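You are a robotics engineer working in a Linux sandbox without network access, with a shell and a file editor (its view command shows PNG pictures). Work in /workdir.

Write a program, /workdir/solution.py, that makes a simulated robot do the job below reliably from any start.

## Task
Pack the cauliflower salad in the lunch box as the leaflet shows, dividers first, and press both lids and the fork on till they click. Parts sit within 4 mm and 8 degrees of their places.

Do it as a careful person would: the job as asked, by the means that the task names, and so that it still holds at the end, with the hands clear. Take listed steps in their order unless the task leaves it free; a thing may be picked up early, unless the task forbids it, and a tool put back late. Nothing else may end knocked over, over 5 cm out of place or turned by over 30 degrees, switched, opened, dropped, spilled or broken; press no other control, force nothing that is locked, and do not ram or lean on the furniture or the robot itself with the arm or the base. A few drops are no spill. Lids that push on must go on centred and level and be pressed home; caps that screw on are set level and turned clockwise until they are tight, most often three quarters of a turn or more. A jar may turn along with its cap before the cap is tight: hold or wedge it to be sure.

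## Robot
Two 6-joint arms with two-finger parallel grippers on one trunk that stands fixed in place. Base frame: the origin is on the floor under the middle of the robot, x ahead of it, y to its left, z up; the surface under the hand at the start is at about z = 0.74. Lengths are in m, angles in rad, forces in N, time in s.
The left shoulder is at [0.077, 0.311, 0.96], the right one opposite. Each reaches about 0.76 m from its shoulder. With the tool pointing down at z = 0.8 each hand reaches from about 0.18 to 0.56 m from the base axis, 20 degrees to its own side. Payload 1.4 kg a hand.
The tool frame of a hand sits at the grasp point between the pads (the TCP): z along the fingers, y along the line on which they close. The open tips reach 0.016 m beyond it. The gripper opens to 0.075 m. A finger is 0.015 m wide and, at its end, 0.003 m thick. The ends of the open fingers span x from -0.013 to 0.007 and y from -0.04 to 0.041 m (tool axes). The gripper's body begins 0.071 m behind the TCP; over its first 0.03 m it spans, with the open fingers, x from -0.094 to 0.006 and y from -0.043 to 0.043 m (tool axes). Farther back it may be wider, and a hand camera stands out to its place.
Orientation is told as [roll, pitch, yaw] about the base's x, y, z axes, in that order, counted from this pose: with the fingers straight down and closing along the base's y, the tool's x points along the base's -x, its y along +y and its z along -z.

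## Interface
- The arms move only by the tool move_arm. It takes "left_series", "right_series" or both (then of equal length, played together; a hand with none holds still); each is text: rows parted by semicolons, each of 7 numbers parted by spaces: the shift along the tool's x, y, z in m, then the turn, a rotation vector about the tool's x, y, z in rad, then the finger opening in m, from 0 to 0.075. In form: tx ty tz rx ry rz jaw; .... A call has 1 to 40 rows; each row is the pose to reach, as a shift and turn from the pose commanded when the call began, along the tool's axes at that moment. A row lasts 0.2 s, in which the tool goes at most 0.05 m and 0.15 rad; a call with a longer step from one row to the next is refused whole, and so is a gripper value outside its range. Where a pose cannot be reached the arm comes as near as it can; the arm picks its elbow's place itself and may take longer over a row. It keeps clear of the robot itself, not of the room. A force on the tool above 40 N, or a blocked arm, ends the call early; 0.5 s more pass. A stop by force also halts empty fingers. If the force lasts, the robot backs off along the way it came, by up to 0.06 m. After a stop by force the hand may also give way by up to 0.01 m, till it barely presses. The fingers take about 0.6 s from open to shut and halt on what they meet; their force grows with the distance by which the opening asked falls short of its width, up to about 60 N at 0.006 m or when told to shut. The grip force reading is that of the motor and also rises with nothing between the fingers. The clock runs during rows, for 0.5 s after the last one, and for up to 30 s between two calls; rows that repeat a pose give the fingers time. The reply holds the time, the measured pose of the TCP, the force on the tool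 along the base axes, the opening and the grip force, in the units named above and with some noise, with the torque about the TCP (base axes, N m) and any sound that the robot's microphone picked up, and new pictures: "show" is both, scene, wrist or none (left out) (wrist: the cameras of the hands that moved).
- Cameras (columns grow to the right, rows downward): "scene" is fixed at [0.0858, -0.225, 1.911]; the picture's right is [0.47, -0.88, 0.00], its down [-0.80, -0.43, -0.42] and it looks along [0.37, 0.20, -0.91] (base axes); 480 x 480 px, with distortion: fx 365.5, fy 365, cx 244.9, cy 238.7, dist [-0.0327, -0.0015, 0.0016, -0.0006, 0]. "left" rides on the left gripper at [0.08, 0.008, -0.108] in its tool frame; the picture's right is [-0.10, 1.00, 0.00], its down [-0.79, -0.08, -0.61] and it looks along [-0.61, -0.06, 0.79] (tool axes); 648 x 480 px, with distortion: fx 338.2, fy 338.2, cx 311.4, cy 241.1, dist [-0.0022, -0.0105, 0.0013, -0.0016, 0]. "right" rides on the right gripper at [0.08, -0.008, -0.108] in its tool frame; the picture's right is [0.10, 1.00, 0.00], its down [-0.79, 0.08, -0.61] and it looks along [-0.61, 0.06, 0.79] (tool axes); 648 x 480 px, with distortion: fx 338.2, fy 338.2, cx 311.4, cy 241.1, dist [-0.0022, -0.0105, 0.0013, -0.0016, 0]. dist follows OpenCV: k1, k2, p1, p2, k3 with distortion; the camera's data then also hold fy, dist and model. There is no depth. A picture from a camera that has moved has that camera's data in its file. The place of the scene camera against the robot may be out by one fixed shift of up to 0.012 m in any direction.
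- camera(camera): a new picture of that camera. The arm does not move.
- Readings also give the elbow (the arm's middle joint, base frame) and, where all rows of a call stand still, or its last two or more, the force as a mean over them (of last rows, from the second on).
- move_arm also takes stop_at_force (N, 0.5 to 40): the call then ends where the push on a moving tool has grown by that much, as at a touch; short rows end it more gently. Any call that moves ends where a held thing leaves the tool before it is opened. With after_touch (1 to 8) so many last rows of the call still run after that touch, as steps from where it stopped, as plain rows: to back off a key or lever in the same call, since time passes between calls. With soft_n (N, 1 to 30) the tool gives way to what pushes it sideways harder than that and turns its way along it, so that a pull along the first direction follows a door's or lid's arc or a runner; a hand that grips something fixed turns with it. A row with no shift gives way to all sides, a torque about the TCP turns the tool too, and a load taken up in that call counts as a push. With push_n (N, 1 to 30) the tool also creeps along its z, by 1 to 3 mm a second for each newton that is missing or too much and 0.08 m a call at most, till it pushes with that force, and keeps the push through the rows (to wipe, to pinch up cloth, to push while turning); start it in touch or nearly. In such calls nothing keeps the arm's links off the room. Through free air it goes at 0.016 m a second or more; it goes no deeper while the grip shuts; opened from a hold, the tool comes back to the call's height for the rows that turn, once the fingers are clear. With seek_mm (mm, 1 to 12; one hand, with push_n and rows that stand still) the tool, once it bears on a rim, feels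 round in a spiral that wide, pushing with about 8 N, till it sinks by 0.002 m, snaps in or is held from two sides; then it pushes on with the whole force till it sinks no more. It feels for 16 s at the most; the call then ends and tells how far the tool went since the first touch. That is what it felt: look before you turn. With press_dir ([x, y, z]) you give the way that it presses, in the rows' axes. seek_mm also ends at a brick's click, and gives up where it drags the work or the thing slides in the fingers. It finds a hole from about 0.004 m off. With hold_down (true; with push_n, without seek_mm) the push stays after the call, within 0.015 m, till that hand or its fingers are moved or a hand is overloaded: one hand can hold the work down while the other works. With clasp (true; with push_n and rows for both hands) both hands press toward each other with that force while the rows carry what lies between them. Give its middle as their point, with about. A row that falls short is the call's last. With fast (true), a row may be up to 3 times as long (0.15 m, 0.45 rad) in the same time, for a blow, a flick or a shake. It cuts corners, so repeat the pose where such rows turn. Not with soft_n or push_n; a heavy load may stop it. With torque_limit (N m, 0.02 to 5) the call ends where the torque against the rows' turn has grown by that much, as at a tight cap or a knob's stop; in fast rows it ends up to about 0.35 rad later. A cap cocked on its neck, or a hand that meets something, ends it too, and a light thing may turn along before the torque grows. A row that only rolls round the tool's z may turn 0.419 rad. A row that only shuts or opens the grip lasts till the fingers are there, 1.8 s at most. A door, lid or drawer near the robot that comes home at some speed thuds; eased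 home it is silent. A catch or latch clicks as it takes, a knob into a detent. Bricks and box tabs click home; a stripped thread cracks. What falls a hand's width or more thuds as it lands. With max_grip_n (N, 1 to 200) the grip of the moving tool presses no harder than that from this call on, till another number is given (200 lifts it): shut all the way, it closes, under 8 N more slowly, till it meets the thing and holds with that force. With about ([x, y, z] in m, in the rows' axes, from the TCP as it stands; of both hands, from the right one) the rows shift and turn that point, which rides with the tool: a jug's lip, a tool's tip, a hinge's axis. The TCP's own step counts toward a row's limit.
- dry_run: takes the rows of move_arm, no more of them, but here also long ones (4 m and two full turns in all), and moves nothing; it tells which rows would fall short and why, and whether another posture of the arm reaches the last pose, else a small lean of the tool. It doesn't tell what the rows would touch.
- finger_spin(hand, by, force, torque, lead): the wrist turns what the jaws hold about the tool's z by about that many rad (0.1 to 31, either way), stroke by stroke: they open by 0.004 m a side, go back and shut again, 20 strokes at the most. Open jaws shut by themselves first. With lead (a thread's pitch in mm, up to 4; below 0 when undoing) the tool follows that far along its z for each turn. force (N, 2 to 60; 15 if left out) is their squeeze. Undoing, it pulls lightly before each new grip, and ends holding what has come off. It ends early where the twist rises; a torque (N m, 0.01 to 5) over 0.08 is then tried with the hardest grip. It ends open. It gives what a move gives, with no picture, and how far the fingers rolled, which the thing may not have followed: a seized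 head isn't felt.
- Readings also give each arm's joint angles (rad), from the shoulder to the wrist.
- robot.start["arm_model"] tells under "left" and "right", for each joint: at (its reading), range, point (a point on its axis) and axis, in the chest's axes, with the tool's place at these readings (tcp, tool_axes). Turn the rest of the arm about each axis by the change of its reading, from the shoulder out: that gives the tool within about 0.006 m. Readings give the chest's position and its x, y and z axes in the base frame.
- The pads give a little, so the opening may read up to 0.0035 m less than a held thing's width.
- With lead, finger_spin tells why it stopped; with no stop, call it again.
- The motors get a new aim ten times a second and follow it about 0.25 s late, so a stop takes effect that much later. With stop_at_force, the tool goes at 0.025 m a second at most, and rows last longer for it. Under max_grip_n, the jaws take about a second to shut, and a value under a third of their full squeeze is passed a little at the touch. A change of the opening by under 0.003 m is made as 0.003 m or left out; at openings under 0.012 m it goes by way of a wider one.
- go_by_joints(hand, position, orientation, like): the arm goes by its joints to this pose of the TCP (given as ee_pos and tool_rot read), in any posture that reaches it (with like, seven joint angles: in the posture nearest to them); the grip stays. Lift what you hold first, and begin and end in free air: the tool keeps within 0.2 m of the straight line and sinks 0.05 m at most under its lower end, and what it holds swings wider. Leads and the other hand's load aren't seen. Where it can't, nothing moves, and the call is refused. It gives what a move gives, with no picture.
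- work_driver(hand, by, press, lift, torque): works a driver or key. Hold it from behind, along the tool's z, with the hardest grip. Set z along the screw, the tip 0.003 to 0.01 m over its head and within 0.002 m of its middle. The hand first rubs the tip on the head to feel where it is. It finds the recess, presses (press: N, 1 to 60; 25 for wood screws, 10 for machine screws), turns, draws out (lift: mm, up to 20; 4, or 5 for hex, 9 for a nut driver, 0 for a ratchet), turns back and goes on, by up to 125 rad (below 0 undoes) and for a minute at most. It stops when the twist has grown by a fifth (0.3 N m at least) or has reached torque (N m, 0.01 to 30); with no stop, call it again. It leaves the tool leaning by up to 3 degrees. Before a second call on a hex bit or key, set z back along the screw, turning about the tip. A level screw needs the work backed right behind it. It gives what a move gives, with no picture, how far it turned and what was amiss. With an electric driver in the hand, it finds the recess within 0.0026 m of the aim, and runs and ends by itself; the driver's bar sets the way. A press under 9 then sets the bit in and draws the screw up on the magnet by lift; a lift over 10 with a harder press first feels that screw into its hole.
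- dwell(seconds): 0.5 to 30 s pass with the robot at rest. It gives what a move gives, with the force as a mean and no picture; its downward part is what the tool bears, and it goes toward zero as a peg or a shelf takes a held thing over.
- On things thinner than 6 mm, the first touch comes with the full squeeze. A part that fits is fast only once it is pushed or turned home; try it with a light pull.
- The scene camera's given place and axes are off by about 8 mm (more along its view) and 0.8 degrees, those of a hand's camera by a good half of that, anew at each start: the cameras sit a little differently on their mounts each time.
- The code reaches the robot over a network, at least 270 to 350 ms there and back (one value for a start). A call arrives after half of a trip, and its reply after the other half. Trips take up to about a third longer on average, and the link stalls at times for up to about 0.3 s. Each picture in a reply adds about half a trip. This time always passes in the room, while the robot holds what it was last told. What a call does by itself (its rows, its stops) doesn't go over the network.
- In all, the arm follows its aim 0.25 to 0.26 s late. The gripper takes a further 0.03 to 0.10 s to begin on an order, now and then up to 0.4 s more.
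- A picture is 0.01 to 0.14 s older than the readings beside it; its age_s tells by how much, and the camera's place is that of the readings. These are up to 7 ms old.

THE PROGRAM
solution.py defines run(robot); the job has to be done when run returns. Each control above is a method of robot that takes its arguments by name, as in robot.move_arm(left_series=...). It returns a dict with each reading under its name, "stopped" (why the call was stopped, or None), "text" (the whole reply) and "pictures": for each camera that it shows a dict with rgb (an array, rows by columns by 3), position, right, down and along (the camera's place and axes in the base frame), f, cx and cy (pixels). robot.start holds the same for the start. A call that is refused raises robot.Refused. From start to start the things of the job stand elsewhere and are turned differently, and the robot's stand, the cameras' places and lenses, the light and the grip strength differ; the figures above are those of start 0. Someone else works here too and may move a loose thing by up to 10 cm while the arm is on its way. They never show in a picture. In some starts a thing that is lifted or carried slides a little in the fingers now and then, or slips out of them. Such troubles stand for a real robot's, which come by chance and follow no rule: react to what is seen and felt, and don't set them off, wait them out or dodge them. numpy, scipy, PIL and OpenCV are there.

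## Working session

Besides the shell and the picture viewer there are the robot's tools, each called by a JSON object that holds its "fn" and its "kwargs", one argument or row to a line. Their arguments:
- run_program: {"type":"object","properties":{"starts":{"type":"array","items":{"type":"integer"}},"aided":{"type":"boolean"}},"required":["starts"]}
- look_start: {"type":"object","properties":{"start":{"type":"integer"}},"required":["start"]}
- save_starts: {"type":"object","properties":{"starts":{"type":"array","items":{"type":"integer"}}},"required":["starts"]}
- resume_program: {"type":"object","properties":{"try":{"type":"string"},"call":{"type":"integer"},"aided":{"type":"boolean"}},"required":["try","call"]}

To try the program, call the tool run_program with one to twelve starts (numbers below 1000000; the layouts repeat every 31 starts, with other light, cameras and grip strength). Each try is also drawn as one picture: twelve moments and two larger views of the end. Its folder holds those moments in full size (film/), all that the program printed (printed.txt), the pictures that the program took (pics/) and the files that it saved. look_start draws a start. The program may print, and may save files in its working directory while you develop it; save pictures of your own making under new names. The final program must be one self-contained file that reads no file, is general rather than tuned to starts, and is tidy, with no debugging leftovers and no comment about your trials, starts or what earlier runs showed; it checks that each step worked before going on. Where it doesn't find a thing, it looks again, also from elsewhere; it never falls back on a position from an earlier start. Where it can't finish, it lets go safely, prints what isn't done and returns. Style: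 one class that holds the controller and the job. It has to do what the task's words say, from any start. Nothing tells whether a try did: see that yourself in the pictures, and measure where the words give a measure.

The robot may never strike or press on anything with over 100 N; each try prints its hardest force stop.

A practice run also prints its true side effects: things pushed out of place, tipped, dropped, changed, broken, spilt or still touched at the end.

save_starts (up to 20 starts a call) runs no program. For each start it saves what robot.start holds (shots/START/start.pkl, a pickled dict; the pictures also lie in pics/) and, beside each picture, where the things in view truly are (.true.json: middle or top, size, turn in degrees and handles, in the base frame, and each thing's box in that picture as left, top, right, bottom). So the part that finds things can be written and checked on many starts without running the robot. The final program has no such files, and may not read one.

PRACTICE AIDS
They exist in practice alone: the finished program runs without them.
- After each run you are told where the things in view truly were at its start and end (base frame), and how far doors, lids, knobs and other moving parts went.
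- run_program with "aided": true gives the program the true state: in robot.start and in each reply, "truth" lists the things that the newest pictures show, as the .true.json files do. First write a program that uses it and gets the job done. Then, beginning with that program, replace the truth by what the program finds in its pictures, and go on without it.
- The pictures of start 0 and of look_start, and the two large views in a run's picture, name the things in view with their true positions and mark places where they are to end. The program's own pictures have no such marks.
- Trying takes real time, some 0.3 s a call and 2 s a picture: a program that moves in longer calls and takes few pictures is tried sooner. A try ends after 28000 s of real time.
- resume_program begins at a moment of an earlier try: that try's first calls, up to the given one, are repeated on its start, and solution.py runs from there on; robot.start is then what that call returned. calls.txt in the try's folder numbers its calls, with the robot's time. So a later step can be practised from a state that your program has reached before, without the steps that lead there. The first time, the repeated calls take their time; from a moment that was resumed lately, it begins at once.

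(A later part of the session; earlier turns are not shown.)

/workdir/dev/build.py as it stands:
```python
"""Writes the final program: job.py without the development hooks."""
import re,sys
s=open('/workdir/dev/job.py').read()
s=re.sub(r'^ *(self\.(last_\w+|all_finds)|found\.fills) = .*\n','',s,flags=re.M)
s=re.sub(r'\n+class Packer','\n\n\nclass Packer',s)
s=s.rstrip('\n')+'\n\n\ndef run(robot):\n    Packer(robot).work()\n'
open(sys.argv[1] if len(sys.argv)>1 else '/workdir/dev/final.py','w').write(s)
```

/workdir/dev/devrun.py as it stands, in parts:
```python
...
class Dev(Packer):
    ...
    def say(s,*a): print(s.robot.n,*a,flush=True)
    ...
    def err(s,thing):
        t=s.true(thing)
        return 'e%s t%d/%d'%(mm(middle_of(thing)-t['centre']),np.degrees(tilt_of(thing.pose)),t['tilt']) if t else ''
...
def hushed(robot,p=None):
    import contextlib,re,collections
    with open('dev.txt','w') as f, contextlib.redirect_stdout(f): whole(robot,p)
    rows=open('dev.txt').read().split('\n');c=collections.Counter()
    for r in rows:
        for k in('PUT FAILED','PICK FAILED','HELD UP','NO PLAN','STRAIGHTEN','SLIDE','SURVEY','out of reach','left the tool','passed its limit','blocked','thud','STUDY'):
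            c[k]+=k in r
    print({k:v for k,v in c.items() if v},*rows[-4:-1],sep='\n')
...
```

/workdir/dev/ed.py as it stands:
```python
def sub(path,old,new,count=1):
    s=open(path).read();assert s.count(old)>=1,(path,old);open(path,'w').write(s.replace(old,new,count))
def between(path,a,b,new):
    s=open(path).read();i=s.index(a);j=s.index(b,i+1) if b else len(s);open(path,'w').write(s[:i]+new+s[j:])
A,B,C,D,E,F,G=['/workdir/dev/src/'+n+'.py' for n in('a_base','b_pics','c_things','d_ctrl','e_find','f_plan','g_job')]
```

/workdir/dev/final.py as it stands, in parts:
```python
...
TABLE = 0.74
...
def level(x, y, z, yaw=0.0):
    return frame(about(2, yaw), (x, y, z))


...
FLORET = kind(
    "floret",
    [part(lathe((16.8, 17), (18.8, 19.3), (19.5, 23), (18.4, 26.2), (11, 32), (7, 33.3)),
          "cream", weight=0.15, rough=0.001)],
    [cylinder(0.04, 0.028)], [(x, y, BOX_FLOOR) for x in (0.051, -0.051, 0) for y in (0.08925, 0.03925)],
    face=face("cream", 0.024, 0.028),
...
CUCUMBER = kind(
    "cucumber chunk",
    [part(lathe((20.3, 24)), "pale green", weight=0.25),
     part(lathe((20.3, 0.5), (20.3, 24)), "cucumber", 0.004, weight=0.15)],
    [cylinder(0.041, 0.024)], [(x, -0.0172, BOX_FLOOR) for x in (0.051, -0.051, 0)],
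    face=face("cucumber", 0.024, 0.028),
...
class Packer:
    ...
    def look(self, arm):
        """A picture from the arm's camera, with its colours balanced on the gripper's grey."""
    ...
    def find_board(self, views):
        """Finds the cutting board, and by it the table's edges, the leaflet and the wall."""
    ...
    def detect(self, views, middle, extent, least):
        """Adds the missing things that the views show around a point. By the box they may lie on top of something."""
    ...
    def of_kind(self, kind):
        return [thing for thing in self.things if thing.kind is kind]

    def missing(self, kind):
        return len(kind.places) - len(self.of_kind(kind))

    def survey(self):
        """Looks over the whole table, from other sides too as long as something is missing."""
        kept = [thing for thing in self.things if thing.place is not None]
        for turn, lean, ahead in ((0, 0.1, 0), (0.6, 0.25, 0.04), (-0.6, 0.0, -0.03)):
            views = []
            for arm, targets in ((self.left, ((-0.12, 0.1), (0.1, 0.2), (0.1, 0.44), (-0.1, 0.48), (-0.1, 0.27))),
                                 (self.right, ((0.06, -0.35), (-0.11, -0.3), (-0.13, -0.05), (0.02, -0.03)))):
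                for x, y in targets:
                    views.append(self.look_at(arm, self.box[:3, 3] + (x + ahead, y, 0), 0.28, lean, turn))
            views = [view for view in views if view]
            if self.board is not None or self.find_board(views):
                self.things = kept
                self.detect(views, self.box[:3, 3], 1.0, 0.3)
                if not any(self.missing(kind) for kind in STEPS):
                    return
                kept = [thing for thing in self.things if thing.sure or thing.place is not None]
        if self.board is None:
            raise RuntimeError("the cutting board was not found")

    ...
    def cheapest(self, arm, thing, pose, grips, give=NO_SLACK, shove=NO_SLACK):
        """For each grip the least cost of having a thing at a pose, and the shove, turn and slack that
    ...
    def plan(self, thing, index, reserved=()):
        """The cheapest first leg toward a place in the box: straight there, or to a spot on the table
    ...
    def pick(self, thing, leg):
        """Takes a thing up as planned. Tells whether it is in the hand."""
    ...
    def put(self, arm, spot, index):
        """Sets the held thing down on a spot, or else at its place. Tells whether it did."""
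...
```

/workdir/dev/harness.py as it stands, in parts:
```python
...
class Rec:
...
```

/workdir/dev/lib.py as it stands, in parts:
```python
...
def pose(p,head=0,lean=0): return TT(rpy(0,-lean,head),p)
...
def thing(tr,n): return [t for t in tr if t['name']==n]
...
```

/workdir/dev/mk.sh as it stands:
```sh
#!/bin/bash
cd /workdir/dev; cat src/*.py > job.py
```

```bash
cd /workdir/dev; cat > e_.py <<'EOF'
from ed import *
sub(E,'''        """Looks over the whole table, from other sides too as long as something is missing."""
        kept = [thing for thing in self.things if thing.place is not None]
        for turn, lean, ahead in ((0, 0.1, 0), (0.6, 0.25, 0.04), (-0.6, 0.0, -0.03)):
''','''        """Looks over the whole table, from other sides too as long as something is missing. The last
        search is a thorough one, as it takes the views from all sides to tell how high a thing lies."""
        kept, gathered = [thing for thing in self.things if thing.place is not None], []
        for turn, lean, ahead, last in ((0, 0.1, 0, False), (0.6, 0.25, 0.04, False), (-0.6, 0.0, -0.03, True)):
''')
sub(E,'''            views = [view for view in views if view]
            if self.board is not None or self.find_board(views):
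                self.things = kept
                self.detect(views, self.box[:3, 3], 1.0, 0.3, thorough=turn != 0)
''','''            views = [view for view in views if view]
            gathered += views
            if self.board is not None or self.find_board(views):
                self.things = kept
                if last:
                    self.detect(gathered, self.box[:3, 3], 1.0, 0.5, thorough=True)
                self.detect(views, self.box[:3, 3], 1.0, 0.3)
''')
EOF
python e_.py; ./mk.sh; python build.py; awk 'length>120' final.py; diff final_v4.py final.py
cat > sol_stack.py <<'EOF'
import sys; sys.path.insert(0,'/workdir/dev')
from devrun import *
class T(Dev):
    """Practice only: sets a floret on top of a cucumber, forgets it and lets the program pack the florets."""
    def review(s): pass
    def pack(s,kind):
        if kind is not FLORET: return
        done=None
        for b in sorted(s.of_kind(CUCUMBER),key=lambda t:t.pose[0,3]):
            for t in sorted(s.of_kind(FLORET),key=lambda t:t.pose[0,3]):
                leg=s.plan(t,None)
                spot=level(*b.pose[:2,3],b.pose[2,3]+.025)
                if leg and np.isfinite(s.cheapest(leg.arm,t,spot,leg.hold[None])[0][0]):
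                    done=(t,b,leg,spot);break
            if done: break
        t,b,leg,spot=done
        s.say('*** STACK',spot[:3,3].round(3))
        if not (s.pick(t,leg) and s.put(leg.arm,spot,None)): s.say('*** no stack');return
        s.look(leg.arm);s.say('*** stacked',s.err(t))
        t.pose=level(*(spot[:2,3]+(-.02,-.07)),TABLE);t.sure=False
        Dev.pack(s,kind)
def run(robot): hushed(robot,T(Rec(robot)))
EOF
cp sol_stack.py ../solution.py
```

```text
1407,1408c1407,1409
<     def detect(self, views, middle, extent, least):
<         """Adds the missing things that the views show around a point. By the box they may lie on top of something."""
---
>     def detect(self, views, middle, extent, least, thorough=False):
>         """Adds the missing things that the views show around a point. By the box they are also sought
>         on top of something, and in a thorough search everywhere."""
1412c1413,1414
<         low, high = np.maximum(low, self.box[:2, 3] - (0.13, 0.17)), np.minimum(high, self.box[:2, 3] + (0.13, 0.17))
---
>         near = np.inf if thorough else (0.13, 0.17)
>         low, high = np.maximum(low, self.box[:2, 3] - near), np.minimum(high, self.box[:2, 3] + near)
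1452,1454c1454,1457
<         """Looks over the whole table, from other sides too as long as something is missing."""
<         kept = [thing for thing in self.things if thing.place is not None]
<         for turn, lean, ahead in ((0, 0.1, 0), (0.6, 0.25, 0.04), (-0.6, 0.0, -0.03)):
---
>         """Looks over the whole table, from other sides too as long as something is missing. The last
>         search is a thorough one, as it takes the views from all sides to tell how high a thing lies."""
>         kept, gathered = [thing for thing in self.things if thing.place is not None], []
>         for turn, lean, ahead, last in ((0, 0.1, 0, False), (0.6, 0.25, 0.04, False), (-0.6, 0.0, -0.03, True)):
1460a1464
>             gathered += views
1462a1467,1468
>                 if last:
>                     self.detect(gathered, self.box[:3, 3], 1.0, 0.5, thorough=True)
```

{"fn": "run_program", "kwargs": {
  "starts": [1,2,5,7],
  "aided": true
}}

```text
start 1: the program ran to its end; ended at 1113 s after 401 calls; force stops 0; side effects: none; picture: runs/075_start1/film.png
truly, at the start (base frame, m): lunch box middle [0.491, 0.037, 0.765], turned -94.0 degrees; divider middle [0.343, -0.198, 0.767], turned -93.0 degrees; divider middle [0.387, -0.2, 0.767], turned -93.0 degrees; raw floret middle [0.518, 0.527, 0.757], turned 27.0 degrees; raw floret middle [0.518, 0.353, 0.765], turned 53.0 degrees; raw floret middle [0.624, 0.433, 0.765], turned 4.0 degrees; raw floret middle [0.36, 0.514, 0.757], turned -110.0 degrees; raw floret middle [0.635, 0.512, 0.757], turned -32.0 degrees; raw floret middle [0.655, 0.352, 0.765], turned 83.0 degrees; cucumber chunk middle [0.442, 0.527, 0.752], turned -43.0 degrees; cucumber chunk middle [0.452, 0.258, 0.76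], turned 40.0 degrees; cucumber chunk middle [0.54, 0.277, 0.76], turned -6.0 degrees; sweet corn cup middle [0.332, 0.196, 0.759], turned -136.0 degrees; dressing pot middle [0.344, 0.301, 0.758], turned -79.0 degrees; dressing pot lid middle [0.358, 0.426, 0.746], turned -38.0 degrees; lunch box lid middle [0.552, -0.372, 0.754], turned -89.0 degrees
truly, at the end (base frame, m): lunch box middle [0.492, 0.038, 0.765], turned -94.0 degrees; divider middle [0.343, -0.198, 0.767], turned -93.0 degrees; divider middle [0.387, -0.2, 0.767], turned -93.0 degrees; raw floret middle [0.445, 0.08, 0.761], turned 23.0 degrees; raw floret middle [0.549, 0.122, 0.761], turned -41.0 degrees; raw floret middle [0.447, 0.129, 0.761], turned -139.0 degrees; raw floret middle [0.499, 0.129, 0.761], turned 155.0 degrees; raw floret middle [0.496, 0.078, 0.761], turned 8.0 degrees; raw floret middle [0.547, 0.073, 0.761], turned 63.0 degrees; cucumber chunk middle [0.452, 0.258, 0.76], turned 40.0 degrees; cucumber chunk middle [0.54, 0.277, 0.76], turned -6.0 degrees; sweet corn cup middle [0.332, 0.196, 0.759], turned -136.0 degrees; dressing pot middle [0.344, 0.301, 0.758], turned -79.0 degrees; dressing pot lid middle [0.358, 0.426, 0.746], turned -38.0 degrees; lunch box lid middle [0.552, -0.372, 0.754], turned -89.0 degrees; picnic fork middle [0.333, 0.021, 0.746], turned -90.0 degrees
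{'PICK FAILED': 1, 'SURVEY': 2, 'STUDY': 2}
400 DONE floret
Not done: divider, cucumber chunk, corn cup, dressing pot, dressing pot lid, lunch box lid, fork
401 END 1040 275

start 2: the program ran to its end; ended at 289 s after 85 calls; force stops 0; side effects: none; picture: runs/075_start2/film.png
truly, at the start (base frame, m): lunch box middle [0.503, 0.022, 0.765], turned -90.0 degrees; divider middle [0.366, -0.209, 0.767], turned -99.0 degrees; divider middle [0.41, -0.216, 0.767], turned -99.0 degrees; raw floret middle [0.598, 0.518, 0.757], turned -85.0 degrees; raw floret middle [0.664, 0.515, 0.757], turned -67.0 degrees; raw floret middle [0.366, 0.405, 0.757], turned 89.0 degrees; raw floret middle [0.414, 0.418, 0.756], turned -88.0 degrees; raw floret middle [0.527, 0.529, 0.757], turned 65.0 degrees; raw floret middle [0.348, 0.321, 0.757], turned -36.0 degrees; cucumber chunk middle [0.51, 0.376, 0.76], turned -107.0 degrees; cucumber chunk middle [0.623, 0.422, 0.76], turned 90.0 degrees; cucumber chunk middle [0.66, 0.312, 0.76], turned -109.0 degrees; sweet corn cup middle [0.384, 0.246, 0.759], turned -84.0 degrees; dressing pot middle [0.365, 0.131, 0.758], turned -88.0 degrees; dressing pot lid middle [0.386, 0.52, 0.746], turned -176.0 degrees; lunch box lid middle [0.574, -0.437, 0.754], turned -103.0 degrees
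truly, at the end (base frame, m): lunch box middle [0.503, 0.022, 0.765], turned -90.0 degrees; divider middle [0.366, -0.209, 0.767], turned -99.0 degrees; divider middle [0.41, -0.216, 0.767], turned -99.0 degrees; raw floret middle [0.598, 0.518, 0.757], turned -85.0 degrees; raw floret middle [0.664, 0.515, 0.757], turned -67.0 degrees; raw floret middle [0.366, 0.405, 0.757], turned 89.0 degrees; raw floret middle [0.414, 0.418, 0.756], turned -88.0 degrees; raw floret middle [0.527, 0.529, 0.757], turned 65.0 degrees; raw floret middle [0.393, 0.339, 0.757], turned -39.0 degrees; cucumber chunk middle [0.51, 0.376, 0.76], turned -107.0 degrees; cucumber chunk middle [0.623, 0.422, 0.76], turned 90.0 degrees; cucumber chunk middle [0.66, 0.312, 0.76], turned -109.0 degrees; sweet corn cup middle [0.384, 0.246, 0.759], turned -84.0 degrees; dressing pot middle [0.365, 0.131, 0.758], turned -88.0 degrees; dressing pot lid middle [0.386, 0.52, 0.746], turned -176.0 degrees; lunch box lid middle [0.574, -0.437, 0.754], turned -103.0 degrees
{'PICK FAILED': 1, 'SURVEY': 1}
84 *** no stack
Not done: divider, floret, cucumber chunk, corn cup, dressing pot, dressing pot lid, lunch box lid, fork
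85 END 216 43

start 5: the program ran to its end; ended at 1792 s after 617 calls; force stops 0; side effects: none; picture: runs/075_start5/film.png
truly, at the start (base frame, m): lunch box middle [0.445, -0.113, 0.765], turned -89.0 degrees; divider middle [0.304, -0.336, 0.767], turned -80.0 degrees; divider middle [0.347, -0.328, 0.767], turned -80.0 degrees; raw floret middle [0.434, 0.432, 0.757], turned -111.0 degrees; raw floret middle [0.485, 0.097, 0.757], turned -23.0 degrees; raw floret middle [0.567, 0.428, 0.757], turned -31.0 degrees; raw floret middle [0.585, 0.348, 0.765], turned 93.0 degrees; raw floret middle [0.498, 0.257, 0.765], turned 98.0 degrees; raw floret middle [0.605, 0.267, 0.765], turned -140.0 degrees; cucumber chunk middle [0.401, 0.219, 0.76], turned -81.0 degrees; cucumber chunk middle [0.32, 0.434, 0.752], turned -177.0 degrees; cucumber chunk middle [0.4, 0.064, 0.752], turned 63.0 degrees; sweet corn cup middle [0.309, 0.003, 0.759], turned -121.0 degrees; dressing pot middle [0.318, 0.221, 0.758], turned -123.0 degrees; dressing pot lid middle [0.323, 0.321, 0.746], turned -53.0 degrees; lunch box lid middle [0.51, -0.488, 0.754], turned 80.0 degrees
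truly, at the end (base frame, m): lunch box middle [0.444, -0.112, 0.765], turned -89.0 degrees; divider middle [0.304, -0.336, 0.767], turned -80.0 degrees; divider middle [0.347, -0.328, 0.767], turned -80.0 degrees; raw floret middle [0.443, -0.023, 0.761], turned 58.0 degrees; raw floret middle [0.494, -0.021, 0.761], turned 10.0 degrees; raw floret middle [0.445, -0.074, 0.761], turned -37.0 degrees; raw floret middle [0.392, -0.072, 0.761], turned -12.0 degrees; raw floret middle [0.495, -0.071, 0.761], turned 5.0 degrees; raw floret middle [0.392, -0.024, 0.761], turned 119.0 degrees; cucumber chunk middle [0.401, 0.219, 0.76], turned -82.0 degrees; cucumber chunk middle [0.32, 0.434, 0.752], turned -177.0 degrees; cucumber chunk middle [0.4, 0.064, 0.752], turned 63.0 degrees; sweet corn cup middle [0.309, 0.003, 0.759], turned -121.0 degrees; dressing pot middle [0.318, 0.221, 0.758], turned -123.0 degrees; dressing pot lid middle [0.323, 0.321, 0.746], turned -53.0 degrees; lunch box lid middle [0.51, -0.488, 0.754], turned 80.0 degrees
{'PUT FAILED': 1, 'SURVEY': 4, 'left the tool': 1, 'STUDY': 6}
616 DONE floret
Not done: divider, cucumber chunk, corn cup, dressing pot, dressing pot lid, lunch box lid, fork
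617 END 1647 509

start 7: the program ran to its end; ended at 1193 s after 444 calls; force stops 0; side effects: none; picture: runs/075_start7/film.png
truly, at the start (base frame, m): lunch box middle [0.553, 0.072, 0.765], turned -90.0 degrees; divider middle [0.412, -0.215, 0.767], turned -103.0 degrees; divider middle [0.455, -0.225, 0.767], turned -103.0 degrees; raw floret middle [0.522, 0.483, 0.765], turned -90.0 degrees; raw floret middle [0.704, 0.39, 0.765], turned 101.0 degrees; raw floret middle [0.674, 0.483, 0.765], turned 4.0 degrees; raw floret middle [0.443, 0.569, 0.757], turned 85.0 degrees; raw floret middle [0.592, 0.583, 0.757], turned -68.0 degrees; raw floret middle [0.48, 0.232, 0.757], turned -24.0 degrees; cucumber chunk middle [0.497, 0.418, 0.76], turned -10.0 degrees; cucumber chunk middle [0.462, 0.502, 0.752], turned 157.0 degrees; cucumber chunk middle [0.593, 0.255, 0.752], turned -61.0 degrees; sweet corn cup middle [0.402, 0.234, 0.759], turned 11.0 degrees; dressing pot middle [0.423, 0.397, 0.758], turned 93.0 degrees; dressing pot lid middle [0.363, 0.515, 0.746], turned -149.0 degrees; lunch box lid middle [0.642, -0.277, 0.754], turned -89.0 degrees
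truly, at the end (base frame, m): lunch box middle [0.553, 0.073, 0.765], turned -90.0 degrees; divider middle [0.412, -0.215, 0.767], turned -103.0 degrees; divider middle [0.455, -0.225, 0.767], turned -103.0 degrees; raw floret middle [0.504, 0.162, 0.761], turned -91.0 degrees; raw floret middle [0.603, 0.112, 0.761], turned 41.0 degrees; raw floret middle [0.503, 0.114, 0.761], turned 3.0 degrees; raw floret middle [0.552, 0.162, 0.761], turned 50.0 degrees; raw floret middle [0.555, 0.115, 0.761], turned -84.0 degrees; raw floret middle [0.605, 0.16, 0.761], turned 112.0 degrees; cucumber chunk middle [0.497, 0.418, 0.76], turned -10.0 degrees; cucumber chunk middle [0.462, 0.502, 0.752], turned 157.0 degrees; cucumber chunk middle [0.593, 0.255, 0.752], turned -61.0 degrees; sweet corn cup middle [0.402, 0.234, 0.759], turned 11.0 degrees; dressing pot middle [0.423, 0.397, 0.758], turned 93.0 degrees; dressing pot lid middle [0.363, 0.515, 0.746], turned -149.0 degrees; lunch box lid middle [0.642, -0.277, 0.754], turned -89.0 degrees
{'SURVEY': 2, 'STUDY': 1}
443 DONE floret
Not done: divider, cucumber chunk, corn cup, dressing pot, dressing pot lid, lunch box lid, fork
444 END 1093 263
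```

```bash
cd /workdir; cp dev/final.py dev/final_v5.py; cp dev/final_v5.py solution.py; for s in 1 5 7; do echo "=== $s"; sed -n '/STACK/,$p' runs/075_start$s/dev.txt | grep -E "\*\*\*|STUDY|SURVEY|missing|studied|PICK|FAILED|left the" | cut -c1-170; done; python -c "import ast;ast.parse(open('solution.py').read())"; grep -nE "open\(|pickle|last_|all_finds" solution.py; ls runs | sed 's/.*start//' | sort -n | uniq | tr '\n' ' '
```

```text
=== 1
76 *** STACK [0.443 0.53  0.763]
76 PICK floret [0.36  0.516] left cost1.5 [ 0.37 -0.08]
101 *** stacked e[-2.0, 1.6, -1.3] t0/0
101 STUDY floret [0.423 0.46 ]
107 SURVEY
166   missing [('cucumber chunk', 1)] unsure []
166   studied [0.0, 0.01] e[-22.0, -68.4, -24.3] t0/0
166 PICK floret [0.541 0.278] left cost2.5 direct
169   PICK FAILED w 63.3
169 STUDY floret [0.541 0.278]
175   studied [0.0, 0.0] e[22.7, -75.0, -0.1] t0/0
175 PICK floret [0.517 0.353] left cost2.5 direct
209 PICK floret [0.653 0.352] left cost3.0 [ 0.37 -0.08]
235 PICK floret [ 0.369 -0.082] left cost0.6 direct
263 PICK floret [0.623 0.434] left cost3.0 direct
297 PICK floret [0.517 0.528] left cost0.5 direct
323 PICK floret [0.446 0.527] left cost0.2 direct
357 PICK floret [0.633 0.512] left cost1.0 direct
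=== 5
73 *** STACK [0.322 0.435 0.765]
73 PICK floret [0.435 0.431] left cost1.5 [0.28 0.1 ]
95 *** stacked e[-0.4, 0.8, 1.0] t0/0
95 STUDY floret [0.302 0.365]
101 SURVEY
160   missing [('floret', 1)] unsure []
160   studied [0.02, 0.01] e[-20.4, -69.2, -24.3] t0/0
160 PICK floret [0.486 0.096] left cost2.5 direct
186 PICK floret [0.499 0.256] left cost1.3 direct
229 PICK floret [0.605 0.266] left cost4.5 [0.28 0.1 ]
256 PICK floret [0.28 0.1 ] right cost2.4 direct
299 PICK floret [0.586 0.346] left cost1.2 direct
333 PICK floret [0.567 0.426] left cost0.3 direct
   ! 349 move_arm ['stopped in row 23 (left hand): the held thing left the tool; the commanded pose is now the measured one']
351   PUT FAILED
351 STUDY floret [0.473 0.089]
357 SURVEY
396   missing [] unsure ['cucumber chunk', 'floret', 'floret']
396   studied [0.08, 0.17, 0.16, 0.13, 0.02, 0.07, 0.06, 0.09, 0.14] e[11.4, -8.0, 0.7] t0/157
396 STUDY floret [0.475 0.11 ]
403   studied [0.05, 0.07] e[1.4, 7.7, 1.1] t64/157
403 STUDY floret [0.33 0.43]
409 SURVEY
468   missing [] unsure ['floret']
468   studied [0.07, 0.07] e[8.4, 11.2, -22.9] t65/0
468 STUDY floret [0.476 0.099]
475   studied [0.03, 0.06] e[-0.3, 1.1, 0.6] t63/157
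475 PICK floret [0.477 0.098] right cost2.0 direct
513 PICK floret [ 0.442 -0.05 ] left cost3.8 [0.5  0.22]
541 STUDY floret [0.5  0.22]
547   studied [0.86, 0.26, 0.36, 0.22, 0.3, 0.23, 0.23, 0.31, 0.36] e[1.2, -0.4, -1.0] t0/0
547 PICK floret [0.324 0.434] left cost0.3 direct
576 PICK floret [0.5  0.22] left cost0.4 direct
=== 7
71 *** STACK [0.461 0.503 0.763]
71 PICK floret [0.441 0.57 ] left cost1.5 [ 0.38 -0.04]
91 *** stacked e[0.8, 1.3, -1.4] t0/0
91 STUDY floret [0.441 0.433]
98 SURVEY
157   missing [] unsure ['fork']
157   studied [0.12] e[-19.2, -68.7, -24.3] t0/0
157 PICK floret [0.481 0.233] left cost3.3 direct
197 PICK floret [0.705 0.392] left cost5.2 [ 0.38 -0.04]
222 PICK floret [ 0.379 -0.04 ] left cost1.8 direct
255 PICK floret [0.521 0.483] left cost3.6 direct
287 PICK floret [0.675 0.486] left cost3.4 [ 0.38 -0.04]
312 PICK floret [ 0.378 -0.041] left cost0.5 direct
345 PICK floret [0.508 0.111] left cost1.2 direct
372 PICK floret [0.461 0.505] left cost0.9 direct
400 PICK floret [0.591 0.584] left cost2.4 direct
0 1 2 3 4 5 6 7 8 9 10 11 12 13 14 15 16 17 18 19 20 21 22 23 24 25 26 27 28 29 30 31 32 33 34 35 36 37 38 39 40 41 42 47 56 60 61 62 63 64 65 66 67 68 69 87 91 92 95 100 109 118 122 123 126 129 131 138 140 149 155 156 158 160 162 165 167 169 171 180 193 202 217 218 219 220 221 222 223 224 225 226 227 228 230 233 248 251 255 257 259 261 263 264 265 310 312 314 316 319 320 327 330 335 338 339 340 341 344 347 349 353 357 361 363 366 369 370 373 374 376 377 379 381 382 383 397 400 401 432 
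```

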